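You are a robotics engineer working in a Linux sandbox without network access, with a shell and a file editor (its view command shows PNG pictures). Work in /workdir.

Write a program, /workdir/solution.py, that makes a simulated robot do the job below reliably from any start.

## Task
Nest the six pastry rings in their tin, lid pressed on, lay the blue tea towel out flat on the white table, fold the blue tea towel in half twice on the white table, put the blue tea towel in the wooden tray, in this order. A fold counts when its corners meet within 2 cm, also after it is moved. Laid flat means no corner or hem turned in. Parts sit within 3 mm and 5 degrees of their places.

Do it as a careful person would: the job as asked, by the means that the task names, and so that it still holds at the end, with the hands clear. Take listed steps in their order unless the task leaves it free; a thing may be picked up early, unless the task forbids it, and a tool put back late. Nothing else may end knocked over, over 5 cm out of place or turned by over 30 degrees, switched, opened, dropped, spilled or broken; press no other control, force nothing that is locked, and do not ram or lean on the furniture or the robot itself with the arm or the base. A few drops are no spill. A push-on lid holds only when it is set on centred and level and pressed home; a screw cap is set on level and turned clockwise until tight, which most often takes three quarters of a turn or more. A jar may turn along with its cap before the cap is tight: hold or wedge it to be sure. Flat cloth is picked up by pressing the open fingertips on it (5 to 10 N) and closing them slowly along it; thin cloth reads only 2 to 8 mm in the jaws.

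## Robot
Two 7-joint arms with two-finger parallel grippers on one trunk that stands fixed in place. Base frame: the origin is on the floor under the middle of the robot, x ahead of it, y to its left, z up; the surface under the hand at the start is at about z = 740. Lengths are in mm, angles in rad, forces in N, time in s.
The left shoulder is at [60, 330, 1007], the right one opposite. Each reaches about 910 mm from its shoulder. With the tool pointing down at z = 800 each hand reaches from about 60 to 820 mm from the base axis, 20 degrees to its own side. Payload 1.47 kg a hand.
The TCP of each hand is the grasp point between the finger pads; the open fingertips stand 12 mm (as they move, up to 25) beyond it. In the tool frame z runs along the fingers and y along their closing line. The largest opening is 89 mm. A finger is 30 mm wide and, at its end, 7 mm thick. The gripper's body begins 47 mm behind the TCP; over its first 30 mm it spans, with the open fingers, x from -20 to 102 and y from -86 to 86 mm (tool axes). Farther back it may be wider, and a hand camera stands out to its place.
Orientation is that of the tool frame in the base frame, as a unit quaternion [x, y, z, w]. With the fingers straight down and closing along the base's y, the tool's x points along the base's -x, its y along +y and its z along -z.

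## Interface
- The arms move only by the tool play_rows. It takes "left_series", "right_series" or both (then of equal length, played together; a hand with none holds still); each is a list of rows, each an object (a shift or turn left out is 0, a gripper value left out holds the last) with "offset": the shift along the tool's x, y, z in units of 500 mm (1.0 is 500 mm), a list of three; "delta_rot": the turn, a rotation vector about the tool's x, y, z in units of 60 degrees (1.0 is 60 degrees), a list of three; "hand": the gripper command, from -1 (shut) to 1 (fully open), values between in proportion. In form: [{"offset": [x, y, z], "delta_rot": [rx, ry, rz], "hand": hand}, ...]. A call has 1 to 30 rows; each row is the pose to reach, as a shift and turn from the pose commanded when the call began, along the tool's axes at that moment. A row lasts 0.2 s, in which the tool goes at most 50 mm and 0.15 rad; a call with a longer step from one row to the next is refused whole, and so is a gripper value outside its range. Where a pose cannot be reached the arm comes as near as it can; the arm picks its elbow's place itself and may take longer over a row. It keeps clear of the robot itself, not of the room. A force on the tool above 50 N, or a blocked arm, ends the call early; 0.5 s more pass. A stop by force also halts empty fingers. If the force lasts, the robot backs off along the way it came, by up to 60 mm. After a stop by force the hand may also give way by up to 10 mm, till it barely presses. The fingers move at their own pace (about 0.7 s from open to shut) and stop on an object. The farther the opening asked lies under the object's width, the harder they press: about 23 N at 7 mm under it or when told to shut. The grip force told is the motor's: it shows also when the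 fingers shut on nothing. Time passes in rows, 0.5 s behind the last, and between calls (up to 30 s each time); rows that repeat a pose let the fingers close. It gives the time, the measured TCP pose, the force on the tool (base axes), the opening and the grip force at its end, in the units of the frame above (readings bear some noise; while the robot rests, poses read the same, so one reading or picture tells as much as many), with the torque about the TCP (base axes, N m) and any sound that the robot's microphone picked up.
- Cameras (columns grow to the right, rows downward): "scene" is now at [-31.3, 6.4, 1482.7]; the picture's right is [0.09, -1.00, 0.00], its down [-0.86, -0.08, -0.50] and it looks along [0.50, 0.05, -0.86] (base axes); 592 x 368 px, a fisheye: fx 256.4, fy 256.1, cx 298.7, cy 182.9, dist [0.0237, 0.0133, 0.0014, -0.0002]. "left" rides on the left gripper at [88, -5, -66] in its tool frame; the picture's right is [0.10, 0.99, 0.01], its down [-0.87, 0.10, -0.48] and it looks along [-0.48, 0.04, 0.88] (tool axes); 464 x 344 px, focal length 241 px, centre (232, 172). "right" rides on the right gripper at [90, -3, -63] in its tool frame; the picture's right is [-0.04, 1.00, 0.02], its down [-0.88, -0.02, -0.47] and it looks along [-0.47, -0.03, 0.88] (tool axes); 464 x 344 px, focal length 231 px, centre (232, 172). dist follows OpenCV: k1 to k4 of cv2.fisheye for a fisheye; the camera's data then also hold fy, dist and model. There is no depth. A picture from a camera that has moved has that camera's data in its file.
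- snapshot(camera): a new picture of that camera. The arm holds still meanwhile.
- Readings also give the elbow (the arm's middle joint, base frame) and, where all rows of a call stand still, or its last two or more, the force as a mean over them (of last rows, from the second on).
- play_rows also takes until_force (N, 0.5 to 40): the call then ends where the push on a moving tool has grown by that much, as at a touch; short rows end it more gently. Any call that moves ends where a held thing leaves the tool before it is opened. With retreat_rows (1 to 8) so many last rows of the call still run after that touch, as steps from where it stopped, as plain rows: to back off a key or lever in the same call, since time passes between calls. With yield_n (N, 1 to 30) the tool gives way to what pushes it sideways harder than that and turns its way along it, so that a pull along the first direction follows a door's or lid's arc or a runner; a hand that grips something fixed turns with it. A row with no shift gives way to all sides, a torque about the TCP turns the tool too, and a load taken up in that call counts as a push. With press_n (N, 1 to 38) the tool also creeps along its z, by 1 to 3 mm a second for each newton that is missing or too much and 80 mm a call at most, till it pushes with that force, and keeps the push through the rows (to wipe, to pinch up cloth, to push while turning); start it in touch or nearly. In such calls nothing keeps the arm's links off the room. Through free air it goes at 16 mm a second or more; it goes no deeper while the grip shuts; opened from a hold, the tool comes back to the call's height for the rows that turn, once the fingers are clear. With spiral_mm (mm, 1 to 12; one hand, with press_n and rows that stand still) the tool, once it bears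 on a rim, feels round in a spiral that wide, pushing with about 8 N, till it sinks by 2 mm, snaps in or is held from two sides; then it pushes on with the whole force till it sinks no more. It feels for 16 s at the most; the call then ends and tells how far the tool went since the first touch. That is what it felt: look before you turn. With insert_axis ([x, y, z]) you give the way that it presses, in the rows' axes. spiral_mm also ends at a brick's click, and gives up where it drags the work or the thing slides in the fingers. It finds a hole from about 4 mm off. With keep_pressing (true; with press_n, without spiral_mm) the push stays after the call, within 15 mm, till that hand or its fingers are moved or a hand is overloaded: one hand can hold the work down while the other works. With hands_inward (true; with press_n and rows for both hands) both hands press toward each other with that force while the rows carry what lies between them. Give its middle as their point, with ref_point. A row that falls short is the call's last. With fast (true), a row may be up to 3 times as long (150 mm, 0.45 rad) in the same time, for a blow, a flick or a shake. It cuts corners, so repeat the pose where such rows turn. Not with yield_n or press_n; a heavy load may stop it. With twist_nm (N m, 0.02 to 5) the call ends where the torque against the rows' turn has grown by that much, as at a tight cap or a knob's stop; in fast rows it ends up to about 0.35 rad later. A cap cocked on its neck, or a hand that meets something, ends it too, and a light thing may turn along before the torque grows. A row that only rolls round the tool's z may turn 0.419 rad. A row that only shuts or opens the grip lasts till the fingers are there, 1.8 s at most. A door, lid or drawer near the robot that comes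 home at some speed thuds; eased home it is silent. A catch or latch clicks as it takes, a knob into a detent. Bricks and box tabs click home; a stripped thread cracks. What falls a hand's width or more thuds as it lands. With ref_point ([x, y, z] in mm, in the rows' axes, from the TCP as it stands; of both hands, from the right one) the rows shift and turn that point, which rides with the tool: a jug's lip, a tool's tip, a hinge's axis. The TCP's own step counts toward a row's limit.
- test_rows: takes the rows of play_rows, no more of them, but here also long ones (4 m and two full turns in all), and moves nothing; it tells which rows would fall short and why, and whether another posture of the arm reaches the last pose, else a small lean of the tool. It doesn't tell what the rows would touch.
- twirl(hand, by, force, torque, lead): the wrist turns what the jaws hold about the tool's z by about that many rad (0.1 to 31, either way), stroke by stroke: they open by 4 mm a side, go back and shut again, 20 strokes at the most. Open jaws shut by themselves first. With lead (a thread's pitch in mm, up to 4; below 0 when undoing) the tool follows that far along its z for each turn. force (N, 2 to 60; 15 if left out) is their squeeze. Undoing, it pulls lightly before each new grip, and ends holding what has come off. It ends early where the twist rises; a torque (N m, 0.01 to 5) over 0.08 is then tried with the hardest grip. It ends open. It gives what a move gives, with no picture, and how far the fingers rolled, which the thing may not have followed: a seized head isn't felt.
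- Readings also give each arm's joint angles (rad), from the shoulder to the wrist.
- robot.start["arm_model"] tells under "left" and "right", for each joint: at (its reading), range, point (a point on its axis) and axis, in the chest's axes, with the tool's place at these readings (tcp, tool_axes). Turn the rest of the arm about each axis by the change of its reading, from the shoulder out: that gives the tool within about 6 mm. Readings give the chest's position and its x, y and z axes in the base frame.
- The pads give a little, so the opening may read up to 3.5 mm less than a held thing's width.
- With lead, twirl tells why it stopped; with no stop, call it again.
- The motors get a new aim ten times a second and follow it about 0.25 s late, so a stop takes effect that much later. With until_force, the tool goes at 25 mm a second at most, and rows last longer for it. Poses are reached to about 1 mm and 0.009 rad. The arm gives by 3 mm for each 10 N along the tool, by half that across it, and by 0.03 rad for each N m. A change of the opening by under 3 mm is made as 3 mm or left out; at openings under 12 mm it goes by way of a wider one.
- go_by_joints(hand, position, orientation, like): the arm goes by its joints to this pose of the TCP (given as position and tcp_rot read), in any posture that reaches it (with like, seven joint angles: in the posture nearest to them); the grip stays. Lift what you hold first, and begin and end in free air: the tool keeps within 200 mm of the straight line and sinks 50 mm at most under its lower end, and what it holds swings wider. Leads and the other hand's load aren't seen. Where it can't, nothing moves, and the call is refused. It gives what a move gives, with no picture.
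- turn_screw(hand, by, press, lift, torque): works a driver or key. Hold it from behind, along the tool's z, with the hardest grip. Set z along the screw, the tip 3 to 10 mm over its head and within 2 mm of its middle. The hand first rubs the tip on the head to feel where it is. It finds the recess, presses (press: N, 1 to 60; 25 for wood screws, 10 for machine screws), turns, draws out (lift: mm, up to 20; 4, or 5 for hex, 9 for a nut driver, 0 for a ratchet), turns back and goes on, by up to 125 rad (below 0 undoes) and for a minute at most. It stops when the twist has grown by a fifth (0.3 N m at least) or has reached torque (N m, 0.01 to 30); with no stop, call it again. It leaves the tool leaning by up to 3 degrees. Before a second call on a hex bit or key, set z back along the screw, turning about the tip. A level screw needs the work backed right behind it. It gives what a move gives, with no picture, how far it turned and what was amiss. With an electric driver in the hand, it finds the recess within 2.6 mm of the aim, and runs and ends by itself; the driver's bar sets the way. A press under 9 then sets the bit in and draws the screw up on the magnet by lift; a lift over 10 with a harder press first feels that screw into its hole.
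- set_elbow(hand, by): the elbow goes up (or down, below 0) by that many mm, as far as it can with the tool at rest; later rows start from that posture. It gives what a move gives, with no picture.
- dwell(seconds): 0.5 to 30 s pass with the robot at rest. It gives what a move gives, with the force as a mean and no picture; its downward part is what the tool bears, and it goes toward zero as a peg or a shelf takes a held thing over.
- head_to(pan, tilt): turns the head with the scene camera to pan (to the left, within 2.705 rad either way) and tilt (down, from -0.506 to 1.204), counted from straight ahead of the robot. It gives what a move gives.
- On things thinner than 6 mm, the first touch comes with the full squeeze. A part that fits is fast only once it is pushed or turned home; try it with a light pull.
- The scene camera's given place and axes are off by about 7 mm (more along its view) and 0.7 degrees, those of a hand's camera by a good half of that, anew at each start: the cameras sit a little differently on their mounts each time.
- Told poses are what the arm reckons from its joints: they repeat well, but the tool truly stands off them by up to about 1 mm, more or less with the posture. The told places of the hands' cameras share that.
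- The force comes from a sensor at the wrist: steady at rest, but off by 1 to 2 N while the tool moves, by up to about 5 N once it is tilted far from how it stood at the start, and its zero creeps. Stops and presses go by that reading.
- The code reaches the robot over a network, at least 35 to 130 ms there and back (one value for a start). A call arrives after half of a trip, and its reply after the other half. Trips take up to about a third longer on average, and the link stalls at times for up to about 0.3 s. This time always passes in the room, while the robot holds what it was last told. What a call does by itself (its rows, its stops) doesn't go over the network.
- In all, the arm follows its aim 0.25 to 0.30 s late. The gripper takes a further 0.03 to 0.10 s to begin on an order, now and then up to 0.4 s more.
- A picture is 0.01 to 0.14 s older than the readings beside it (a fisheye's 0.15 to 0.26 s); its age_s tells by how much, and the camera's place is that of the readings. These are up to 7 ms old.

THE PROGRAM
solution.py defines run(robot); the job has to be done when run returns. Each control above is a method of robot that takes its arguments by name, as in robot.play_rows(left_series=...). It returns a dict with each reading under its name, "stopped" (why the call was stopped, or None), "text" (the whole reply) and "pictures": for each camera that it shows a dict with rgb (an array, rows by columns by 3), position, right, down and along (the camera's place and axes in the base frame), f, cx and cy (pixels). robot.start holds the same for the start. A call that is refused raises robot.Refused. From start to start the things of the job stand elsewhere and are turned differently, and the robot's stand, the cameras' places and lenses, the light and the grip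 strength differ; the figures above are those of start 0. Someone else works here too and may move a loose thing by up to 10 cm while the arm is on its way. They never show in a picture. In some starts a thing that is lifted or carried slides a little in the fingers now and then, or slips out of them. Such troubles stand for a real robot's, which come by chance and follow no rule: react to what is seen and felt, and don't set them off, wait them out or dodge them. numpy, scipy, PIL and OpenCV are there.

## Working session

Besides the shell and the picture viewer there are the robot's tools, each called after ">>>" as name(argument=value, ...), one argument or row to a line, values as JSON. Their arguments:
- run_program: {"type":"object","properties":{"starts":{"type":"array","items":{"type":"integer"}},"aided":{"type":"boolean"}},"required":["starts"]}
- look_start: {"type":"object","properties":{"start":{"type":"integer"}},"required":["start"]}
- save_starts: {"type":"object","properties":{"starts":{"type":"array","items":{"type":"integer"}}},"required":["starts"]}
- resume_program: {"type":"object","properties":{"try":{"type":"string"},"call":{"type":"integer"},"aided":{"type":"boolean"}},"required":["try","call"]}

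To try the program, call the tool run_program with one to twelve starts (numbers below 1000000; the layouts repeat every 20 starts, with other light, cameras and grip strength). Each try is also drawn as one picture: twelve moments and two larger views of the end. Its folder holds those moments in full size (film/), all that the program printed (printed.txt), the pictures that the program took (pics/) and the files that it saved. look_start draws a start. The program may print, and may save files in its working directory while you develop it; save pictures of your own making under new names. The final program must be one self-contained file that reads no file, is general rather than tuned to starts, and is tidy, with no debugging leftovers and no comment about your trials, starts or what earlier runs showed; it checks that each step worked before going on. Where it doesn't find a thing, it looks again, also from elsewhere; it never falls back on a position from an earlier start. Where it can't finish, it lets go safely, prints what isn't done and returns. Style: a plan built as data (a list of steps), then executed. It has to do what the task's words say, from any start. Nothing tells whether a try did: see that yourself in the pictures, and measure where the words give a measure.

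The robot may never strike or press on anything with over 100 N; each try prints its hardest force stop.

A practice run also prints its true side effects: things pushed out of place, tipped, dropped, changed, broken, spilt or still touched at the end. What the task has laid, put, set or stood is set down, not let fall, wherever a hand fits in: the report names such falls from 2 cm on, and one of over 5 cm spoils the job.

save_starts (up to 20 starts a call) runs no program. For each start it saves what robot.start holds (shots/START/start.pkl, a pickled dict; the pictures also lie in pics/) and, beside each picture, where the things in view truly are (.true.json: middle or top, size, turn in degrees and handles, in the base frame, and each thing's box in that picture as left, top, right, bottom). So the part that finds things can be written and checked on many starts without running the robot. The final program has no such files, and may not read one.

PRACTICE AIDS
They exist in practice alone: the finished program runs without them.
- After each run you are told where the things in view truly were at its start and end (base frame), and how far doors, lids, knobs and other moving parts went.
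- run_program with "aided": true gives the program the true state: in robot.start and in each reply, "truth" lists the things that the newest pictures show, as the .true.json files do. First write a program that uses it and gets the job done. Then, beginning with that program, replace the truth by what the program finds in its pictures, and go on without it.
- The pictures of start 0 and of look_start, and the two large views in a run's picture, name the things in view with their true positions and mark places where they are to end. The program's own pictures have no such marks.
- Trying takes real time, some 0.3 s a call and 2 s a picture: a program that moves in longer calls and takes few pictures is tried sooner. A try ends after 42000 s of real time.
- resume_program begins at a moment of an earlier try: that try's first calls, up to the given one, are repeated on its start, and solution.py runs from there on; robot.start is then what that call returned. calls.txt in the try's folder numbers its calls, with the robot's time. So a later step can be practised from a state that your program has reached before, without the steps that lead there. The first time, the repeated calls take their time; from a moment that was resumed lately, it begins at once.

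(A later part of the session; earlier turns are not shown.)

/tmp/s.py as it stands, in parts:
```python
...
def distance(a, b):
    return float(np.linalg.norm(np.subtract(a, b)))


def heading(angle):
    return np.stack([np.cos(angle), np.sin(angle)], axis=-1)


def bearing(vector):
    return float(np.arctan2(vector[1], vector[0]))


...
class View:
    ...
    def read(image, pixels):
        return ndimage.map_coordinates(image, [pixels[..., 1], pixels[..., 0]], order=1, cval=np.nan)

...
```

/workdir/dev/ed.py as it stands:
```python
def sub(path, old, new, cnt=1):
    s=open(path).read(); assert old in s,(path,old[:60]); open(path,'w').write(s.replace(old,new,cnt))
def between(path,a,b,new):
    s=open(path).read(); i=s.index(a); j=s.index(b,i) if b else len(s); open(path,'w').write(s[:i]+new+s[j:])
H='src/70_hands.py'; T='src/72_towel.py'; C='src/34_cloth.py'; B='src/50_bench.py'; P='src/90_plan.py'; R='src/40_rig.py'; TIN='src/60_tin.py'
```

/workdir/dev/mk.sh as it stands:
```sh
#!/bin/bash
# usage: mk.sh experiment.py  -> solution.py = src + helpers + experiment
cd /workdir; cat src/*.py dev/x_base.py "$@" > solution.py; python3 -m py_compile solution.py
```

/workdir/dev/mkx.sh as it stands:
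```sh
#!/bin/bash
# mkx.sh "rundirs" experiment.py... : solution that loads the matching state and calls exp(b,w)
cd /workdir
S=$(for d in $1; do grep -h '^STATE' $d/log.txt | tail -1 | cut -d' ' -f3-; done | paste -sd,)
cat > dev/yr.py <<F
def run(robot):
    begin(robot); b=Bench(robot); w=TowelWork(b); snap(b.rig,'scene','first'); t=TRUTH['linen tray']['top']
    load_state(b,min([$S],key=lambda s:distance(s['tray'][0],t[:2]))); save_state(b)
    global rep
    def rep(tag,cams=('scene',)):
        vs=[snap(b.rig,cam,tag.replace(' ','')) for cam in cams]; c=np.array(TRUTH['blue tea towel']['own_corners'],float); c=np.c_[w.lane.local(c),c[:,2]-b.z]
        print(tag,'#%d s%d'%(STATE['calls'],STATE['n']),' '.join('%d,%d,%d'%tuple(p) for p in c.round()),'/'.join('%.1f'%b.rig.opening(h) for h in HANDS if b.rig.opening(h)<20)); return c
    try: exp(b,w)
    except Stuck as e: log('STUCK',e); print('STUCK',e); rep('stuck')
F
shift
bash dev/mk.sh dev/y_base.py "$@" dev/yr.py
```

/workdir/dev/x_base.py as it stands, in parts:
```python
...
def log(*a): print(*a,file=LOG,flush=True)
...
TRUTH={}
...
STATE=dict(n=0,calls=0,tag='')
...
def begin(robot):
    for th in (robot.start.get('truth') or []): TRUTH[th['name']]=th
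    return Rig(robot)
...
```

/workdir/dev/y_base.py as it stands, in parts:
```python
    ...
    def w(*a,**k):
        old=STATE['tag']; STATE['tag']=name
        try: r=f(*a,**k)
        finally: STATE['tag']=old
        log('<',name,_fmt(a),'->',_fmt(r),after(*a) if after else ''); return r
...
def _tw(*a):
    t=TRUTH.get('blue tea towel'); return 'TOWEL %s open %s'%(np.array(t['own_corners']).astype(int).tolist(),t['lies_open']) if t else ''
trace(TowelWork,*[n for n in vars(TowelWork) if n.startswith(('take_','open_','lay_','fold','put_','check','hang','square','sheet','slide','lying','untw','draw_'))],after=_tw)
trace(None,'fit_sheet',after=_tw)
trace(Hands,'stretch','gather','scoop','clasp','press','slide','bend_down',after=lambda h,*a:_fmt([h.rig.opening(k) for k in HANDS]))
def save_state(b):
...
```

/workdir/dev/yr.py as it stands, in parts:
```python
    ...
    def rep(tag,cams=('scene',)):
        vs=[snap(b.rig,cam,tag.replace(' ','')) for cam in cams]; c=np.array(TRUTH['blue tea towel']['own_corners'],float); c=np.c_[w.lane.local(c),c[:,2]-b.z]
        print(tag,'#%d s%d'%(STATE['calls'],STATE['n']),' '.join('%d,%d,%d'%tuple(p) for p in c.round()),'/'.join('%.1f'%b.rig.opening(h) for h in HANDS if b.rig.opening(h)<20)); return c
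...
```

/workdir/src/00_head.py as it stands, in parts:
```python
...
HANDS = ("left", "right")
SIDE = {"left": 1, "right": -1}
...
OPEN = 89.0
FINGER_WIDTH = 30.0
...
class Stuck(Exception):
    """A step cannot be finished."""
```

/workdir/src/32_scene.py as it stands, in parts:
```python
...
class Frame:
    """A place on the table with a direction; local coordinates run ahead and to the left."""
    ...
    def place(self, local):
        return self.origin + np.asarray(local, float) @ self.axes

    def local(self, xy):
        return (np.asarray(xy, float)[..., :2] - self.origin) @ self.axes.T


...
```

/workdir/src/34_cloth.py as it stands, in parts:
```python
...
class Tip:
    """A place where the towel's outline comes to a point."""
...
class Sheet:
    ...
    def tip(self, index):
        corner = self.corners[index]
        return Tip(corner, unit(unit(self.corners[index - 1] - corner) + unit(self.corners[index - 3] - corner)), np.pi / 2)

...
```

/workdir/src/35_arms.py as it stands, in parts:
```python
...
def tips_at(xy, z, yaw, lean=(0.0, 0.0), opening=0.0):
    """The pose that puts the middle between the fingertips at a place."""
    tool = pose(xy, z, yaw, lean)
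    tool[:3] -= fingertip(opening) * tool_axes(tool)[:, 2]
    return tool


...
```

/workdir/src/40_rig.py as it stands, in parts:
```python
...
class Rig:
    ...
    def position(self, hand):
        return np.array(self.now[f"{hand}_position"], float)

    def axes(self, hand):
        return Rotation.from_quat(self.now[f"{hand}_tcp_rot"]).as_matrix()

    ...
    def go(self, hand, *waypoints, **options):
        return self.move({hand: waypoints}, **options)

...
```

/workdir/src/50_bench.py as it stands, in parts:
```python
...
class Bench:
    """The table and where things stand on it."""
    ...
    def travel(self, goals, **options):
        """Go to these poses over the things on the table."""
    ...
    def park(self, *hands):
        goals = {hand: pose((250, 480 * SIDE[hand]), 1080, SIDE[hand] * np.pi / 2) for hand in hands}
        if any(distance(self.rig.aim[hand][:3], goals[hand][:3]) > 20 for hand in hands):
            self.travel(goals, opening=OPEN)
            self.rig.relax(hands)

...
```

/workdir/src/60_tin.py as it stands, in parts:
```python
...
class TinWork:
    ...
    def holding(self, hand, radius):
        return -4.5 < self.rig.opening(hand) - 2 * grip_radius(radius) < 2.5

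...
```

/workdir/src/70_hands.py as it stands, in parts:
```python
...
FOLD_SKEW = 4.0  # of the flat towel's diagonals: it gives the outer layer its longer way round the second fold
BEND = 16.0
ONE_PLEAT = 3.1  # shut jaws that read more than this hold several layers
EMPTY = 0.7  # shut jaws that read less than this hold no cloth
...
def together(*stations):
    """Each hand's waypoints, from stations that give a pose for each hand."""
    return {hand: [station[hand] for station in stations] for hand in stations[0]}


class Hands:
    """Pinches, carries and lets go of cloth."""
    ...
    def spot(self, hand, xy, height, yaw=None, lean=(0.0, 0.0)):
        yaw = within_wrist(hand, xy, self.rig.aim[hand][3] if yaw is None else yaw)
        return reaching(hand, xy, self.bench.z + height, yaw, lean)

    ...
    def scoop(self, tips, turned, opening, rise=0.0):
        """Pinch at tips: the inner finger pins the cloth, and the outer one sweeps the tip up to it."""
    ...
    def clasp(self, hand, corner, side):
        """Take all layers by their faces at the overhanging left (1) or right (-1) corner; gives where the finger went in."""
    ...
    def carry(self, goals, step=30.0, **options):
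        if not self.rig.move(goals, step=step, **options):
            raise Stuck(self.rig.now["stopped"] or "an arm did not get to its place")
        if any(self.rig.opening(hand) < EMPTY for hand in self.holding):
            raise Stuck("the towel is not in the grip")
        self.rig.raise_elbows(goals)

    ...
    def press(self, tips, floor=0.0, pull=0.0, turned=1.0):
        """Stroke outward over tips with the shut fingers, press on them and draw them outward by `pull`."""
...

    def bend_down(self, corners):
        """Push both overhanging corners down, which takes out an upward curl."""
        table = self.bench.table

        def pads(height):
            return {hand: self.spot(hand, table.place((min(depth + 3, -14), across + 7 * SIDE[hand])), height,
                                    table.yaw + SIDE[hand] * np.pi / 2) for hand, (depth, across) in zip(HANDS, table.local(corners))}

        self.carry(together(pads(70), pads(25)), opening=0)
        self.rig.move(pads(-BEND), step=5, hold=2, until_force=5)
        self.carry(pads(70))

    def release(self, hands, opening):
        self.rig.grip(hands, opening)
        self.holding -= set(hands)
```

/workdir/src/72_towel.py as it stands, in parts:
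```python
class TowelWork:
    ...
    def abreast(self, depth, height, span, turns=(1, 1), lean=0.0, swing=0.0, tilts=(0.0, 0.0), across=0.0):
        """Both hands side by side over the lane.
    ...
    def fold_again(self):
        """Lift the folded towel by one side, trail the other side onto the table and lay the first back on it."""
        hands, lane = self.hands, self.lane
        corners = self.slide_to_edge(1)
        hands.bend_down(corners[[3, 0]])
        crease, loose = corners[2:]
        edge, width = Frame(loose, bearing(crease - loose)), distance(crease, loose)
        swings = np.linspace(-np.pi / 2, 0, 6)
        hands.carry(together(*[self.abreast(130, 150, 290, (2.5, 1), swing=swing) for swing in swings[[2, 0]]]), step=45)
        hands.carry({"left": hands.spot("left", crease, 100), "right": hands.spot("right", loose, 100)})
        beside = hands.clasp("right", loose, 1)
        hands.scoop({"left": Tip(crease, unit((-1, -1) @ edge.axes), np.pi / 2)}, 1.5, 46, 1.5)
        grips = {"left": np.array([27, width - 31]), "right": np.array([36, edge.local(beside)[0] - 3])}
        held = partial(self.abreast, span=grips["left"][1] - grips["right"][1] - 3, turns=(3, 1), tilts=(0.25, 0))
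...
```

```bash
cd /workdir && cp -r src src_bak102 && python3 - <<'E'
exec(open('dev/ed.py').read())
between(H,"    def bend_down(","    def release(","")
sub(H,"BEND = 16.0\n","")
sub(T,"        hands.bend_down(corners[[3, 0]])\n","")
sub('dev/y_base.py',",'bend_down'","")
E
cat > dev/z32.py <<'E'
def gaps(c): return 'gap %d top %d'%(cdist(c,c).max(),TRUTH['blue tea towel']['top_z']-Z)
def exp(b,w):
    global Z; Z=b.z
    rig,hands,lane=b.rig,w.hands,w.lane
    print(gaps(rep('before')))
    for opening,rise in VARIANTS:
        sheet,_=w.sheet(2,25)
        tips={'left':sheet.tip(3),'right':sheet.tip(0)}
        start=lane.local(sheet.corners[[0,3]].mean(axis=0))
        hands.scoop(tips,2.5,opening,rise)
        print(opening,rise,gaps(rep('up',('right',))))
        span=hands.span(); d0=lane.local(hands.tips('left')+0)[0]/2+lane.local(hands.tips('right'))[0]/2
        def held(ahead,height): return w.abreast(d0+ahead,height,span,(2.5,2.5),across=start[1])
        st=((20,45),(65,95),(130,135),(150,150),(150,200))
        hands.carry(together(*[held(*s) for s in st]),step=20)
        print(gaps(rep('hang',('scene',))))
        hands.carry(together(*[held(*s) for s in st[::-1]]),step=20)
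        hands.carry(held(0,10),step=10,hold=1)
        hands.release(HANDS,40)
        hands.carry(held(0,60),opening=70)
        print(gaps(rep('down',('right',))))
        hands.press(tips,floor=4,turned=2.5)
        print(gaps(rep('pressed',('right',))))
E
echo "VARIANTS=[(60,7),(60,7)]" > dev/v.py; bash dev/mkx.sh runs/083_start66 dev/v.py dev/z32.py
```

```text
(no output)
```

>>> resume_program(
  try="083_start66",
  call=456,
  aided=true,
)

```text
start 66: the program ran to its end; ended at 906 s after 40 calls; force stops 0; side effects: none; picture: runs/103_start66/film.png
truly, at the start (base frame, mm): smallest pastry ring middle [514.0, 11.0, 746.0], turned -112.0 degrees; very small pastry ring middle [350.0, -40.0, 746.0], turned 173.0 degrees; small pastry ring middle [498.0, 70.0, 746.0], turned 92.0 degrees; medium pastry ring middle [409.0, -85.0, 746.0], turned -74.0 degrees; large pastry ring middle [422.0, 224.0, 746.0], turned 102.0 degrees; largest pastry ring middle [460.0, -293.0, 746.0], turned -87.0 degrees; tin lid middle [395.0, -221.0, 745.0], turned 124.0 degrees; blue tea towel middle [559.0, -82.0, 749.0], its own corners [[662.0, 38.0, 738.0], [672.0, -48.0, 742.0], [463.0, -189.0, 732.0], [492.0, -92.0, 757.0]], 23% lying open; white table top [652.0, 254.0, 731.0], turned -87.0 degrees; linen tray top [564.0, -463.0, 737.0], turned -83.0 degrees; ring tin middle [575.0, 147.0, 750.0], turned -67.0 degrees; green t-shirt middle [533.0, 428.0, 759.0], its own corners (two of the hem, then the upper outer ends) [[587.0, 373.0, 733.0], [497.0, 405.0, 732.0], [593.0, 491.0, 732.0], [579.0, 447.0, 767.0]], the middle of its top edge [568.0, 455.0, 760.0], 22% lying open; wooden tray middle [564.0, -463.0, 746.0], turned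 -83.0 degrees
truly, at the end (base frame, mm): tin lid middle [578.0, 147.0, 775.0], turned 124.0 degrees; blue tea towel middle [495.0, -93.0, 738.0], its own corners [[408.0, -214.0, 734.0], [539.0, -108.0, 732.0], [434.0, -201.0, 732.0], [419.0, -201.0, 732.0]], 28% lying open; linen tray top [564.0, -463.0, 737.0], turned -83.0 degrees; ring tin middle [578.0, 147.0, 750.0], turned -66.0 degrees; wooden tray middle [564.0, -463.0, 746.0], turned -83.0 degrees
before #2 s2 75,-115,7 96,-119,3 85,-112,4 78,-116,3 0.0
gap 21 top 28
up #9 s5 110,-80,33 121,-90,31 114,-80,29 113,-79,24 4.1/5.4
60 7 gap 15 top 54
hang #11 s6 260,-79,213 271,-90,211 263,-79,208 261,-80,203 4.1/5.4
gap 15 top 237
down #16 s7 90,-99,9 102,-108,1 97,-104,5 90,-104,3 
gap 17 top 23
pressed #21 s8 88,-101,8 102,-108,1 96,-104,5 89,-105,3 0.0/0.0
gap 17 top 23
up #28 s11 117,-72,38 118,-102,7 125,-72,24 124,-70,24 5.1/4.8
60 7 gap 43 top 48
hang #30 s12 267,-69,217 229,9,7 272,-74,202 269,-71,202 5.1/4.8
gap 227 top 228
down #35 s13 92,-104,10 217,-8,1 105,-92,1 96,-97,1 
gap 158 top 23
pressed #40 s14 76,-101,3 213,-2,1 102,-89,1 87,-88,1 0.0/0.0
gap 168 top 23
```

```bash
cd /workdir && sed -n '/def put_away/,/def check_put/p' src_bak075/7*.py
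```

```text
    def put_away(self):
        """Take the folded towel by the middle of its crease, swing it round and draw it over the tray's side."""
        bench, hands = self.bench, self.hands
        bench.find_tray()
        _, right, left, _ = self.sheet(2)[0].corners
        bench.park("left")
        tray, start = bench.tray, Frame((left + right) / 2, bearing(left - right) - np.pi / 2)
        hands.scoop({"right": Tip(start.origin, -start.axes[0], np.pi)}, 1, 56, 4.0)

        def held(middle, yaw, height, lean):
            return hands.spot("right", middle + 45 * heading(yaw), height, yaw - np.pi / 2, lean * heading(yaw))

        inward = tray.yaw - np.pi / 2
        swing = [held(middle, yaw, 95, 0.2) for middle, yaw in
                 zip(np.linspace(start.place((-95, 0)), tray.place((0, 215)), 6), np.linspace(start.yaw, inward, 6))]
        draw = [held(tray.place((0, across)), inward, height, lean)
                for across, height, lean in ((125, 91, 0.2), (75, 76, 0.2), (30, 56, 0.3), (0, 24, 0.4))]
        hands.carry({"right": swing + draw}, step=10)
        hands.release(["right"], 30)
        self.rig.shift(["right"], z=35, opening=60)

    def check_put_away(self):
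```

```bash
cd /workdir && cat > dev/z33.py <<'E'
def gaps(c): return 'gap %d top %d'%(cdist(c,c).max(),TRUTH['blue tea towel']['top_z']-Z)
def exp(b,w):
    global Z; Z=b.z
    rig,hands,lane=b.rig,w.hands,w.lane
    print(gaps(rep('before')))
    for opening,rise,inset in VARIANTS:
        sheet,_=w.sheet(2,25)
        _,right,left,_=sheet.corners
        crease=Frame((left+right)/2,bearing(left-right)-np.pi/2); span=distance(left,right)-2*inset
        hands.scoop({h:Tip(crease.place((0,SIDE[h]*span/2)),-crease.axes[0],np.pi) for h in HANDS},1,opening,rise)
        print(opening,rise,gaps(rep('up',('right',))))
        held=partial(w.abreast,span=span-2); drop=150; end=215
        hands.carry(together(held(lane.local(crease.origin)[0]-60,drop+25),held(-45,drop+25),held(-45,drop-35),held(40,drop-55),held(end-80,50,lean=-0.2),held(end-30,28,lean=-0.4),held(end,16,lean=-0.4)),step=25)
        hands.release(HANDS,40)
        hands.carry(together(held(end+18,56,lean=-0.4),held(end,130)))
        print(gaps(rep('down',('right',))))
E
echo "VARIANTS=[(56,8,35),(56,8,35),(56,8,35)]" > dev/v.py; bash dev/mkx.sh runs/083_start66 dev/v.py dev/z33.py
```

```text
(no output)
```

>>> resume_program(
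  try="083_start66",
  call=456,
  aided=true,
)

```text
start 66: the program ran to its end; ended at 844 s after 9 calls; force stops 1, the hardest at 55 N; side effects: blue towel is still touched; picture: runs/104_start66/film.png
truly, at the start (base frame, mm): smallest pastry ring middle [514.0, 11.0, 746.0], turned -112.0 degrees; very small pastry ring middle [350.0, -40.0, 746.0], turned 173.0 degrees; small pastry ring middle [498.0, 70.0, 746.0], turned 92.0 degrees; medium pastry ring middle [409.0, -85.0, 746.0], turned -74.0 degrees; large pastry ring middle [422.0, 224.0, 746.0], turned 102.0 degrees; largest pastry ring middle [460.0, -293.0, 746.0], turned -87.0 degrees; tin lid middle [395.0, -221.0, 745.0], turned 124.0 degrees; blue tea towel middle [559.0, -82.0, 749.0], its own corners [[662.0, 38.0, 738.0], [672.0, -48.0, 742.0], [463.0, -189.0, 732.0], [492.0, -92.0, 757.0]], 23% lying open; white table top [652.0, 254.0, 731.0], turned -87.0 degrees; linen tray top [564.0, -463.0, 737.0], turned -83.0 degrees; ring tin middle [575.0, 147.0, 750.0], turned -67.0 degrees; green t-shirt middle [533.0, 428.0, 759.0], its own corners (two of the hem, then the upper outer ends) [[587.0, 373.0, 733.0], [497.0, 405.0, 732.0], [593.0, 491.0, 732.0], [579.0, 447.0, 767.0]], the middle of its top edge [568.0, 455.0, 760.0], 22% lying open; wooden tray middle [564.0, -463.0, 746.0], turned -83.0 degrees
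truly, at the end (base frame, mm): tin lid middle [578.0, 147.0, 775.0], turned 124.0 degrees; blue tea towel middle [484.0, -112.0, 735.0], its own corners [[408.0, -230.0, 738.0], [428.0, -232.0, 734.0], [417.0, -226.0, 735.0], [411.0, -230.0, 733.0]], 26% lying open; white table top [652.0, 254.0, 731.0], turned -87.0 degrees; linen tray top [564.0, -463.0, 737.0], turned -83.0 degrees; ring tin middle [578.0, 147.0, 750.0], turned -66.0 degrees; wooden tray middle [564.0, -463.0, 746.0], turned -83.0 degrees; green t-shirt middle [533.0, 428.0, 759.0], its own corners (two of the hem, then the upper outer ends) [[587.0, 373.0, 733.0], [497.0, 405.0, 732.0], [593.0, 491.0, 732.0], [579.0, 447.0, 767.0]], the middle of its top edge [568.0, 455.0, 760.0], 22% lying open
before #2 s2 75,-115,7 96,-119,3 85,-112,4 78,-116,3 0.0
gap 21 top 28
STUCK the fingers closed on something other than the towel
stuck #9 s5 75,-117,7 95,-120,3 84,-113,4 78,-117,2
```

```bash
cd /workdir && cut -c1-260 runs/104_start66/log.txt | tail -14
```

```text
  #2 snap 2 scene
  #3 play 22  t=839 real 3.8    ('l', [479.9, 23.6, 903.7], [-0.3, -0.4, -1.1], 88.4) ('r', [493.5, -241.6, 904.3], [-0.1, -0.4, 0.1], 88.4)
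  #4 snap 3 left
  #5 snap 4 right
< fit_sheet (array(395, 2), 0.06) -> Sheet([[407, -227], [578, -216], [555, 20], [386, -3]] blunt[3, 5, 4, 16] sides[171, 238, 171, 224] flaw15.8) TOWEL [[408, -228, 738], [429, -231, 734], [418, -225, 735], [411, -229, 734]] open 0.26
< sheet (., 2, 25) -> (Sheet([[407, -227], [578, -216], [555, 20], [386, -3]] blunt[3, 5, 4, 16] sides[171, 238, 171, 224] flaw15.8), (., .)) TOWEL [[408, -228, 738], [429, -231, 734], [418, -225, 735], [411, -229, 734]] open 0.26
  ! clearance -55 slack 91
  #6 play 8  t=842 real 3.7    ('l', [545.4, 2.3, 757.3], [-3.6, 27.0, 1.9], 55.8) ('r', [560.0, -202.7, 759.5], [3.6, -27.2, 0.0], 55.8)
  ! clearance -42 slack 64
  #7 play 16 {'press_n': 7} t=843 real 5.4 5 N (the readings are from after the stop) (hand on the other arm); th   ('l', [547.2, -0.5, 756.8], [-0.4, -0.3, 1.4], 55.8) ('r', [562.6, -204.7, 757.1], [0.0, -1.9, 1.3], 55.8)
  ! clearance -40 slack 110
  #8 play 1  t=844 real 3.9    ('l', [547.8, 1.1, 756.2], [-0.3, 0.2, 2.4], 55.8) ('r', [563.0, -207.8, 757.1], [0.6, -2.8, 0.4], 55.8)
STUCK the fingers closed on something other than the towel
  #9 snap 5 scene
```

```bash
cd /workdir && sed -i 's/for h in HANDS},1,opening/for h in HANDS},3,opening/; s/span=span-2);/span=span-2,turns=(3,3));/; s/^        hands.scoop/        hands.carry(w.abreast(200,130,290,(3,3)))\n        hands.scoop/' dev/z33.py && bash dev/mkx.sh runs/083_start66 dev/v.py dev/z33.py
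```

```text
(no output)
```

>>> resume_program(
  try="083_start66",
  call=456,
  aided=true,
)

```text
start 66: the program ran to its end; ended at 928 s after 41 calls; force stops 0; side effects: none; picture: runs/105_start66/film.png
truly, at the start (base frame, mm): smallest pastry ring middle [514.0, 11.0, 746.0], turned -112.0 degrees; very small pastry ring middle [350.0, -40.0, 746.0], turned 173.0 degrees; small pastry ring middle [498.0, 70.0, 746.0], turned 92.0 degrees; medium pastry ring middle [409.0, -85.0, 746.0], turned -74.0 degrees; large pastry ring middle [422.0, 224.0, 746.0], turned 102.0 degrees; largest pastry ring middle [460.0, -293.0, 746.0], turned -87.0 degrees; tin lid middle [395.0, -221.0, 745.0], turned 124.0 degrees; blue tea towel middle [559.0, -82.0, 749.0], its own corners [[662.0, 38.0, 738.0], [672.0, -48.0, 742.0], [463.0, -189.0, 732.0], [492.0, -92.0, 757.0]], 23% lying open; white table top [652.0, 254.0, 731.0], turned -87.0 degrees; linen tray top [564.0, -463.0, 737.0], turned -83.0 degrees; ring tin middle [575.0, 147.0, 750.0], turned -67.0 degrees; green t-shirt middle [533.0, 428.0, 759.0], its own corners (two of the hem, then the upper outer ends) [[587.0, 373.0, 733.0], [497.0, 405.0, 732.0], [593.0, 491.0, 732.0], [579.0, 447.0, 767.0]], the middle of its top edge [568.0, 455.0, 760.0], 22% lying open; wooden tray middle [564.0, -463.0, 746.0], turned -83.0 degrees
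truly, at the end (base frame, mm): tin lid middle [578.0, 147.0, 775.0], turned 124.0 degrees; blue tea towel middle [474.0, -91.0, 747.0], its own corners [[429.0, -207.0, 751.0], [470.0, -209.0, 732.0], [432.0, -148.0, 734.0], [420.0, -112.0, 734.0]], 24% lying open; white table top [652.0, 254.0, 731.0], turned -87.0 degrees; linen tray top [564.0, -463.0, 737.0], turned -83.0 degrees; ring tin middle [578.0, 147.0, 750.0], turned -66.0 degrees; wooden tray middle [564.0, -463.0, 746.0], turned -83.0 degrees
before #2 s2 75,-115,7 96,-119,3 85,-112,4 78,-116,3 0.0
gap 21 top 28
up #10 s5 57,-120,10 66,-120,4 55,-114,5 60,-122,5 13.6/14.3
56 8 gap 12 top 37
down #15 s6 82,-120,9 77,-121,5 71,-117,7 83,-120,5 
gap 12 top 23
up #23 s9 72,-120,9 56,-122,6 51,-120,9 71,-121,5 5.4/6.5
56 8 gap 21 top 46
down #28 s10 102,-119,9 74,-120,6 72,-122,9 101,-120,7 
gap 29 top 17
up #36 s13 79,-115,10 47,-116,6 45,-118,9 72,-114,6 4.1/12.9
56 8 gap 34 top 40
down #41 s14 97,-95,20 138,-99,1 103,-36,3 93,1,3 
gap 109 top 66
```

```bash
cd /workdir && cat > dev/z34.py <<'E'
def exp(b,w):
    rig,hands,lane,table=b.rig,w.hands,w.lane,b.table
    t=TRUTH.get('white table'); print(t and {k:t[k] for k in t if k!='box'}, table.origin, table.yaw)
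    b.park('left'); hand='right'; inward=table.axes[1]; yaw=table.yaw-np.pi
    for tilt,bk in ((0.6,0),(0.75,0),(0.9,0),(0.6,-0.15),(0.75,-0.15)):
      back=bk*table.axes[0]; out=[]
      for gap in (3,6,9,12):
        place=table.place((-15-gap,-117))
        def jaws(ahead, height, width=OPEN):
            middle = place + (ahead + np.cos(tilt) * width / 2) * inward - min(height, 0) * back
            return tips_at(middle, b.z + height + np.sin(tilt) * width / 2, yaw, tilt * inward + back, width)
        hands.carry({hand:[jaws(-15,30),jaws(-15,8)]},step=20,opening=OPEN)
        ok=rig.go(hand,jaws(-15,-60),step=5,until_force=5)
        z=rig.position(hand)[2]-jaws(-15,0)[2]; out.append('%d:%d%s'%(gap,z,'' if ok else '!')); log('GAP',tilt,bk,gap,z,rig.now['stopped'],rig.now['right_wrist_torque'])
        rig.go(hand,jaws(-15,20))
      print(tilt,bk,*out)
E
bash dev/mkx.sh runs/083_start66 dev/z34.py
```

```text
(no output)
```

>>> resume_program(
  try="083_start66",
  call=456,
  aided=true,
)

```text
start 66: the program ran to its end; ended at 957 s after 63 calls; force stops 5, the hardest at 50 N; side effects: none; picture: runs/106_start66/film.png
truly, at the start (base frame, mm): smallest pastry ring middle [514.0, 11.0, 746.0], turned -112.0 degrees; very small pastry ring middle [350.0, -40.0, 746.0], turned 173.0 degrees; small pastry ring middle [498.0, 70.0, 746.0], turned 92.0 degrees; medium pastry ring middle [409.0, -85.0, 746.0], turned -74.0 degrees; large pastry ring middle [422.0, 224.0, 746.0], turned 102.0 degrees; largest pastry ring middle [460.0, -293.0, 746.0], turned -87.0 degrees; tin lid middle [395.0, -221.0, 745.0], turned 124.0 degrees; blue tea towel middle [559.0, -82.0, 749.0], its own corners [[662.0, 38.0, 738.0], [672.0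, -48.0, 742.0], [463.0, -189.0, 732.0], [492.0, -92.0, 757.0]], 23% lying open; white table top [652.0, 254.0, 731.0], turned -87.0 degrees; linen tray top [564.0, -463.0, 737.0], turned -83.0 degrees; ring tin middle [575.0, 147.0, 750.0], turned -67.0 degrees; green t-shirt middle [533.0, 428.0, 759.0], its own corners (two of the hem, then the upper outer ends) [[587.0, 373.0, 733.0], [497.0, 405.0, 732.0], [593.0, 491.0, 732.0], [579.0, 447.0, 767.0]], the middle of its top edge [568.0, 455.0, 760.0], 22% lying open; wooden tray middle [564.0, -463.0, 746.0], turned -83.0 degrees
truly, at the end (base frame, mm): tin lid middle [578.0, 147.0, 775.0], turned 124.0 degrees; blue tea towel middle [484.0, -111.0, 736.0], its own corners [[408.0, -228.0, 738.0], [429.0, -231.0, 734.0], [418.0, -225.0, 735.0], [411.0, -229.0, 734.0]], 26% lying open; white table top [652.0, 254.0, 731.0], turned -87.0 degrees; linen tray top [564.0, -463.0, 737.0], turned -83.0 degrees; ring tin middle [578.0, 147.0, 750.0], turned -66.0 degrees; green t-shirt middle [533.0, 428.0, 759.0], its own corners (two of the hem, then the upper outer ends) [[587.0, 373.0, 733.0], [497.0, 405.0, 732.0], [593.0, 491.0, 732.0], [579.0, 447.0, 767.0]], the middle of its top edge [568.0, 455.0, 760.0], 22% lying open; wooden tray middle [564.0, -463.0, 746.0], turned -83.0 degrees
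{'name': 'white table', 'top': [652.0, 254.0, 731.0], 'size': [1650.0, 675.0], 'yaw': -87.0} [320.   0.] 0.05672320068981571
0.6 0 3:-51! 6:-51! 9:-51! 12:-51!
0.75 0 3:-45! 6:-46! 9:-46! 12:-46!
0.9 0 3:-38! 6:-38! 9:-39! 12:-40!
0.6 -0.15 3:-47! 6:-46! 9:-47! 12:-47!
0.75 -0.15 3:-42! 6:-42! 9:-42! 12:-42!
```

```bash
cd /workdir && grep "^GAP" runs/106_start66/log.txt | cut -c1-330 | awk 'NR%4==1 || /50/'; grep -n "clasp\|STUCK" runs/102_start121/log.txt | cut -c1-200 | head -5; python3 dev/rl.py 102_121 420 426
```

```text
GAP 0.6 0 3 -51.279345864872994 stopped in row 14 (right hand): the force on the tool passed its limit at 50 N (the readings are from after the stop); the commanded pose is now the measured one [0.04, -0.01, -0.04]
GAP 0.75 0 3 -45.961083624596654 stopped in row 13 (right hand): the force on the tool passed its limit at 50 N (the readings are from after the stop); the commanded pose is now the measured one [0.04, 0.03, 0.0]
GAP 0.9 0 3 -38.164276731863765 stopped in row 12 (right hand): the force on the tool changed by as much as was asked; the commanded pose now lies on the row's line, as far along as the tool got [-0.02, -0.01, -0.04]
GAP 0.6 -0.15 3 -47.05245091663835 stopped in row 13 (right hand): the force on the tool passed its limit at 50 N (the readings are from after the stop); the commanded pose is now the measured one [0.02, 0.05, 0.0]
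GAP 0.6 -0.15 6 -46.65245091663837 stopped in row 13 (right hand): the force on the tool passed its limit at 50 N (the readings are from after the stop); the commanded pose is now the measured one [0.02, 0.03, -0.01]
GAP 0.6 -0.15 9 -47.252450916638395 stopped in row 14 (right hand): the force on the tool changed by as much as was asked; the commanded pose now lies on the row's line, as far along as the tool got [-0.13, -0.09, -0.08]
GAP 0.6 -0.15 12 -47.15245091663837 stopped in row 14 (right hand): the force on the tool changed by as much as was asked; the commanded pose now lies on the row's line, as far along as the tool got [0.05, 0.02, -0.02]
GAP 0.75 -0.15 3 -42.638536531922455 stopped in row 12 (right hand): the force on the tool changed by as much as was asked; the commanded pose now lies on the row's line, as far along as the tool got [-0.32, -0.17, -0.19]
GAP 0.75 -0.15 12 -42.43853653192252 stopped in row 13 (right hand): the force on the tool passed its limit at 50 N (the readings are from after the stop); the commanded pose is now the measured one [-0.02, 0.02, 0.01]
444:STUCK the towel does not lie flat
692:< clasp (., right, [198.2, 138.9], 1) -> [203.8, 138.5] (0.00, 2.20)
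810:< clasp (., left, [199.9, 119.9], 1) -> [202.4, 119.7] (5.90, 88.80)
1064:STUCK the finger did not get past the table's edge
1140:< clasp (., left, [195.5, 122.4], 1) -> [202.5, 121.9] (11.10, 88.80)
< slide_tray (., Frame([534.4, -364.3] -4.5), Frame([536.9, -332.7] 10.5), Frame([539.4, -301.1] 25.5), Frame(
#421 play 29 l[208,143,868] f[-1,0,0] o88.4 r[188,-138,867] f[1,0,1] o88.8  
#422 play 6 l[203,100,786] f[0,0,0] o88.4  
#423 play 7 l[198,101,752] f[-1,0,0] o88.4  
#424 play 11 l[198,51,785] f[0,0,0] o88.4  
#425 play 8 l[206,94,777] f[-1,-2,7] o5.9  
< clasp (., left, [199.9, 119.9], 1) -> [202.4, 119.7] (5.90, 88.80)
#426 play 1 l[203,81,779] f[0,0,1] o4.4  
```

```bash
cd /workdir && awk '/^  #42[6-9] |^  #43[0-9] |^  #44[0-1] /' runs/102_start121/log.txt | cut -c1-420; for d in runs/10[02]_*; do grep -h '^STATE' $d/log.txt | head -1 | python3 -c "
import sys,ast
for l in sys.stdin:
    s=ast.literal_eval(l.split(' ',2)[2]); print('$d'[-3:],int(s['table'][0][0]),round(s['table'][1]*57.3),end=' | ')"; done
```

```text
  #426 play 1  t=716 real 11.4    ('l', [203.0, 81.4, 779.1], [-0.5, 0.5, 1.0], 4.4)
  #427 play 6  t=718 real 11.8  REACH bow: [-66.8, -438.0, 1253.9]
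  #428 play 5  t=718 real 6.6  REACH bow: [-66.8, -438.0, 1253.9]
  #429 go_b 0 {'hand': 'right', 'position': [188.4, -127.7, 852.3]} t=723 real 34.7    ('r', [187.5, -127.7, 852.4], [0.5, 0.6, 0.5], 88.8)
  #430 set_ 0 {'hand': 'left', 'by': 200} t=724 real 5.6  REACH _elbow: [22.0, 310.1, 1301.1]
  #431 set_ 0 {'hand': 'right', 'by': 200} t=725 real 5.7  REACH bow: [-60.0, -449.0, 1251.9]
  #432 play 5  t=727 real 10.5    ('r', [188.7, -96.1, 785.9], [0.6, 0.5, 0.5], 88.8)
  #433 play 7 {'until_force': 5} t=729 real 8.3  REACH lbow: [48.9, -343.1, 1304.0]
  #434 play 5 {'until_force': 5} t=730 real 5.3  REACH lbow: [48.9, -343.1, 1304.0]
  #435 play 5 {'until_force': 5} t=731 real 4.2  REACH lbow: [48.9, -343.1, 1304.0]
  #436 play 5 {'until_force': 5} t=732 real 4.3  REACH lbow: [48.9, -343.1, 1304.0]
  #437 play 5 {'until_force': 5} t=732 real 4.9  REACH lbow: [48.9, -343.1, 1304.0]
  #438 play 5 {'until_force': 5} t=733 real 4.7  REACH lbow: [48.9, -343.1, 1304.0]
  #439 play 5 {'until_force': 5} t=734 real 4.7  REACH lbow: [48.9, -343.1, 1304.0]
  #440 play 5 {'until_force': 5} t=735 real 4.2  REACH lbow: [48.9, -343.1, 1304.0]
  #441 play 5 {'until_force': 5} t=736 real 4.0  REACH lbow: [48.9, -343.1, 1304.0]
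100 352 6 | 101 208 -5 | 103 296 5 | 105 374 -5 | 107 364 4 | 108 222 0 | 109 252 -5 | 110 290 -7 | 112 362 -6 | 113 290 -4 | 115 242 5 | 117 270 -1 | 118 266 5 | 119 296 2 | 120 350 6 | 121 212 -5 | 122 302 -5 | 123 294 4 | 124 342 0 | 125 372 -4 | 126 318 4 | 127 364 5 | 128 222 0 | 129 252 -5 | 
```

```bash
cd /workdir && python3 - <<'E'
exec(open('dev/ed.py').read())
between(H,"    def clasp(","    def carry(",'''    def clasp(self, hand, corner, side):
        """Take all layers by their faces at the overhanging left (1) or right (-1) corner; gives where the finger went in."""
        table, tilt = self.bench.table, 0.75
        inward, yaw = -side * table.axes[1], table.yaw + SIDE[hand] * np.pi
        places = {gap: table.place((-FINGER_WIDTH / 2 - gap, table.local(corner)[1])) for gap in range(3, 14, 2)}
        leans = [self.spot(hand, places[3] + ahead * inward, 0, yaw, tilt * inward)[4:] for ahead in (20, 65)]
        back = min(0, *np.dot(leans, table.axes[0])) * table.axes[0]

        def jaws(ahead, height, width=OPEN):
            middle = place + (ahead + np.cos(tilt) * width / 2) * inward - min(height, 0) * back
            return tips_at(middle, self.bench.z + height + np.sin(tilt) * width / 2, yaw, tilt * inward + back, width)

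        for gap, place in places.items():
            low = gap - 40 + 25 * np.linalg.norm(back)
            self.carry({hand: [jaws(-15, 30), jaws(-15, 8)]}, step=20, opening=OPEN)
            if self.rig.go(hand, jaws(-15, low), step=5, until_force=5):
                break
        else:
            raise Stuck("the finger did not get past the table's edge")
        self.carry({hand: [jaws(18, low), jaws(24, -12), jaws(29, -2), jaws(36, 6)]}, step=7)
        widths = np.linspace(OPEN, 0, 9)[1:]
        self.holding.add(hand)
        self.carry({hand: [jaws(36, 6, width) for width in widths]}, opening=widths)
        return place

''')
E
cat > dev/z35.py <<'E'
def run(robot):
    begin(robot); b=Bench(robot); rig=b.rig; hands=Hands(b); t=TRUTH['white table']
    yaw=np.radians(t['yaw']+90); b.z=t['top'][2]; o=np.array(t['top'][:2])-337.5*heading(yaw); ax=heading(yaw+np.pi/2); b.table=Frame(o-o[1]/ax[1]*ax,yaw)
    print(b.table.origin.round(),t['yaw']+90)
    global EMPTY; EMPTY=-1
    b.park(*HANDS)
    for hand in HANDS:
        out=[]
        for shift in (0,50,100,140):
            c=b.table.place((-24,shift+117*SIDE[hand])); n=STATE['calls']
            try:
                b.travel({hand:hands.spot(hand,c+(5,13*SIDE[hand]),100,yaw+SIDE[hand]*np.pi,(0,-0.5*SIDE[hand]))},opening=OPEN)
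                p=hands.clasp(hand,c,SIDE[hand]); out.append('%d:x%d n%d lean%.2f'%(shift,p[0],STATE['calls']-n,rig.aim[hand][4]))
            except Stuck as e: out.append('%d:%s'%(shift,str(e)[-20:]))
            hands.holding.clear(); rig.shift([hand],(30,0),z=100)
        print(hand,*out); b.park(hand)
E
bash dev/mk.sh dev/y_base.py dev/z35.py
```

```text
(no output)
```

>>> run_program(
  starts=[101,108,115],
  aided=true,
)

```text
start 101: the program ran to its end; ended at 298 s after 220 calls; force stops 0; side effects: none; picture: runs/107_start101/film.png
truly, at the start (base frame, mm): smallest pastry ring middle [216.0, -105.0, 753.0], turned 157.0 degrees; very small pastry ring middle [342.0, 108.0, 753.0], turned 133.0 degrees; small pastry ring middle [484.0, 111.0, 753.0], turned -119.0 degrees; medium pastry ring middle [306.0, -34.0, 753.0], turned 166.0 degrees; large pastry ring middle [354.0, 206.0, 753.0], turned -99.0 degrees; largest pastry ring middle [328.0, -202.0, 753.0], turned -94.0 degrees; tin lid middle [383.0, 297.0, 752.0], turned -33.0 degrees; blue tea towel middle [469.0, -25.0, 762.0], its own corners [[562.0, 70.0, 739.0], [576.0, -19.0, 739.0], [366.0, -115.0, 739.0], [527.0, 20.0, 781.0]], 18% lying open; white table top [580.0, 320.0, 738.0], turned -94.0 degrees; linen tray top [425.0, -375.0, 744.0], turned -96.0 degrees; ring tin middle [486.0, 218.0, 757.0], turned -150.0 degrees; wooden tray middle [425.0, -375.0, 753.0], turned -96.0 degrees; green t-shirt middle [484.0, 508.0, 766.0], its own corners (two of the hem, then the upper outer ends) [[531.0, 447.0, 740.0], [446.0, 490.0, 739.0], [551.0, 562.0, 739.0], [532.0, 521.0, 774.0]], the middle of its top edge [522.0, 530.0, 767.0], 22% lying open
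truly, at the end (base frame, mm): smallest pastry ring middle [224.0, -107.0, 753.0], turned 157.0 degrees; very small pastry ring middle [342.0, 108.0, 753.0], turned 133.0 degrees; small pastry ring middle [484.0, 111.0, 753.0], turned -119.0 degrees; medium pastry ring middle [306.0, -34.0, 753.0], turned 166.0 degrees; large pastry ring middle [354.0, 206.0, 753.0], turned -99.0 degrees; largest pastry ring middle [328.0, -202.0, 753.0], turned -94.0 degrees; tin lid middle [383.0, 297.0, 752.0], turned -33.0 degrees; blue tea towel middle [469.0, -25.0, 762.0], its own corners [[562.0, 70.0, 739.0], [576.0, -19.0, 739.0], [366.0, -115.0, 739.0], [527.0, 20.0, 781.0]], 18% lying open; white table top [580.0, 320.0, 738.0], turned -94.0 degrees; linen tray top [425.0, -375.0, 744.0], turned -96.0 degrees; green t-shirt middle [484.0, 508.0, 766.0], its own corners (two of the hem, then the upper outer ends) [[531.0, 447.0, 740.0], [446.0, 490.0, 739.0], [551.0, 562.0, 739.0], [532.0, 521.0, 774.0]], the middle of its top edge [522.0, 530.0, 767.0], 22% lying open; wooden tray middle [425.0, -375.0, 753.0], turned -96.0 degrees
[219.   0.] -4.0
left 0:x203 n17 lean-0.20 50:x205 n20 lean-0.23 100:x210 n17 lean-0.20 140:x213 n17 lean-0.18
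right 0:ast the table's edge 50:ast the table's edge 100:x192 n20 lean0.00 140:x194 n20 lean0.05

start 108: the program ran to its end; ended at 201 s after 127 calls; force stops 0; side effects: none; picture: runs/107_start108/film.png
truly, at the start (base frame, mm): smallest pastry ring middle [474.0, 29.0, 755.0], turned -151.0 degrees; very small pastry ring middle [306.0, 112.0, 755.0], turned 53.0 degrees; small pastry ring middle [300.0, -129.0, 755.0], turned 176.0 degrees; medium pastry ring middle [362.0, 27.0, 755.0], turned 71.0 degrees; large pastry ring middle [490.0, -241.0, 755.0], turned -107.0 degrees; largest pastry ring middle [308.0, -233.0, 755.0], turned 128.0 degrees; tin lid middle [352.0, 178.0, 754.0], turned 179.0 degrees; blue tea towel middle [499.0, -67.0, 764.0], its own corners [[614.0, 8.0, 745.0], [578.0, -75.0, 747.0], [382.0, -146.0, 741.0], [582.0, -14.0, 788.0]], 16% lying open; white table top [566.0, 264.0, 740.0], turned -90.0 degrees; linen tray top [441.0, -435.0, 746.0], turned -87.0 degrees; ring tin middle [479.0, 169.0, 759.0], turned -139.0 degrees; green t-shirt middle [456.0, 444.0, 768.0], its own corners (two of the hem, then the upper outer ends) [[508.0, 386.0, 741.0], [419.0, 423.0, 741.0], [519.0, 503.0, 741.0], [503.0, 461.0, 776.0]], the middle of its top edge [492.0, 469.0, 769.0], 22% lying open; wooden tray middle [441.0, -435.0, 755.0], turned -87.0 degrees
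truly, at the end (base frame, mm): smallest pastry ring middle [474.0, 29.0, 755.0], turned -151.0 degrees; very small pastry ring middle [306.0, 112.0, 755.0], turned 53.0 degrees; small pastry ring middle [300.0, -129.0, 755.0], turned 176.0 degrees; medium pastry ring middle [362.0, 27.0, 755.0], turned 71.0 degrees; large pastry ring middle [490.0, -241.0, 755.0], turned -107.0 degrees; largest pastry ring middle [308.0, -233.0, 755.0], turned 128.0 degrees; tin lid middle [352.0, 178.0, 754.0], turned 179.0 degrees; blue tea towel middle [499.0, -67.0, 764.0], its own corners [[614.0, 8.0, 745.0], [578.0, -75.0, 747.0], [382.0, -146.0, 741.0], [582.0, -14.0, 788.0]], 16% lying open; white table top [566.0, 264.0, 740.0], turned -90.0 degrees; linen tray top [441.0, -435.0, 746.0], turned -87.0 degrees; green t-shirt middle [456.0, 444.0, 768.0], its own corners (two of the hem, then the upper outer ends) [[508.0, 386.0, 741.0], [419.0, 423.0, 741.0], [519.0, 503.0, 741.0], [503.0, 461.0, 776.0]], the middle of its top edge [492.0, 469.0, 769.0], 22% lying open; wooden tray middle [441.0, -435.0, 755.0], turned -87.0 degrees
[228.   0.] 0.0
left 0:x204 n11 lean-0.20 50:x204 n13 lean-0.23 100:not get to its place 140:not get to its place
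right 0:x206 n9 lean-0.20 50:x204 n11 lean-0.12 100:x204 n11 lean0.00 140:x204 n11 lean0.00

start 115: the program ran to its end; ended at 197 s after 111 calls; force stops 0; side effects: none; picture: runs/107_start115/film.png
truly, at the start (base frame, mm): smallest pastry ring middle [318.0, -199.0, 763.0], turned -40.0 degrees; very small pastry ring middle [436.0, 339.0, 763.0], turned 92.0 degrees; small pastry ring middle [350.0, 280.0, 763.0], turned -139.0 degrees; medium pastry ring middle [350.0, -51.0, 763.0], turned -81.0 degrees; large pastry ring middle [351.0, 147.0, 763.0], turned -122.0 degrees; largest pastry ring middle [386.0, -219.0, 763.0], turned -85.0 degrees; tin lid middle [523.0, 127.0, 762.0], turned 103.0 degrees; blue tea towel middle [544.0, -58.0, 771.0], its own corners [[619.0, 41.0, 749.0], [642.0, -49.0, 750.0], [440.0, -174.0, 749.0], [608.0, -9.0, 804.0]], 19% lying open; white table top [558.0, 334.0, 748.0], turned -85.0 degrees; linen tray top [563.0, -342.0, 754.0], turned -70.0 degrees; ring tin middle [466.0, 236.0, 767.0], turned -56.0 degrees; green t-shirt middle [433.0, 504.0, 776.0], its own corners (two of the hem, then the upper outer ends) [[490.0, 451.0, 750.0], [398.0, 480.0, 749.0], [491.0, 569.0, 749.0], [478.0, 525.0, 785.0]], the middle of its top edge [467.0, 532.0, 777.0], 22% lying open
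truly, at the end (base frame, mm): smallest pastry ring middle [318.0, -199.0, 763.0], turned -40.0 degrees; very small pastry ring middle [436.0, 339.0, 763.0], turned 92.0 degrees; small pastry ring middle [350.0, 280.0, 763.0], turned -139.0 degrees; medium pastry ring middle [350.0, -51.0, 763.0], turned -81.0 degrees; large pastry ring middle [351.0, 147.0, 763.0], turned -122.0 degrees; largest pastry ring middle [386.0, -219.0, 763.0], turned -85.0 degrees; tin lid middle [523.0, 127.0, 762.0], turned 103.0 degrees; blue tea towel middle [544.0, -58.0, 771.0], its own corners [[619.0, 41.0, 749.0], [642.0, -49.0, 750.0], [440.0, -174.0, 749.0], [608.0, -9.0, 804.0]], 19% lying open; white table top [558.0, 334.0, 748.0], turned -85.0 degrees; linen tray top [563.0, -342.0, 754.0], turned -70.0 degrees; green t-shirt middle [433.0, 504.0, 776.0], its own corners (two of the hem, then the upper outer ends) [[490.0, 451.0, 750.0], [398.0, 480.0, 749.0], [491.0, 569.0, 749.0], [478.0, 525.0, 785.0]], the middle of its top edge [467.0, 532.0, 777.0], 22% lying open
[248.   0.] 5.0
left 0:x214 n11 lean-0.16 50:x211 n9 lean-0.21 100:not get to its place 140:x202 n11 lean-0.21
right 0:x234 n11 lean-0.09 50:x230 n11 lean-0.07 100:x226 n11 lean-0.07 140:x222 n11 lean-0.07
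```

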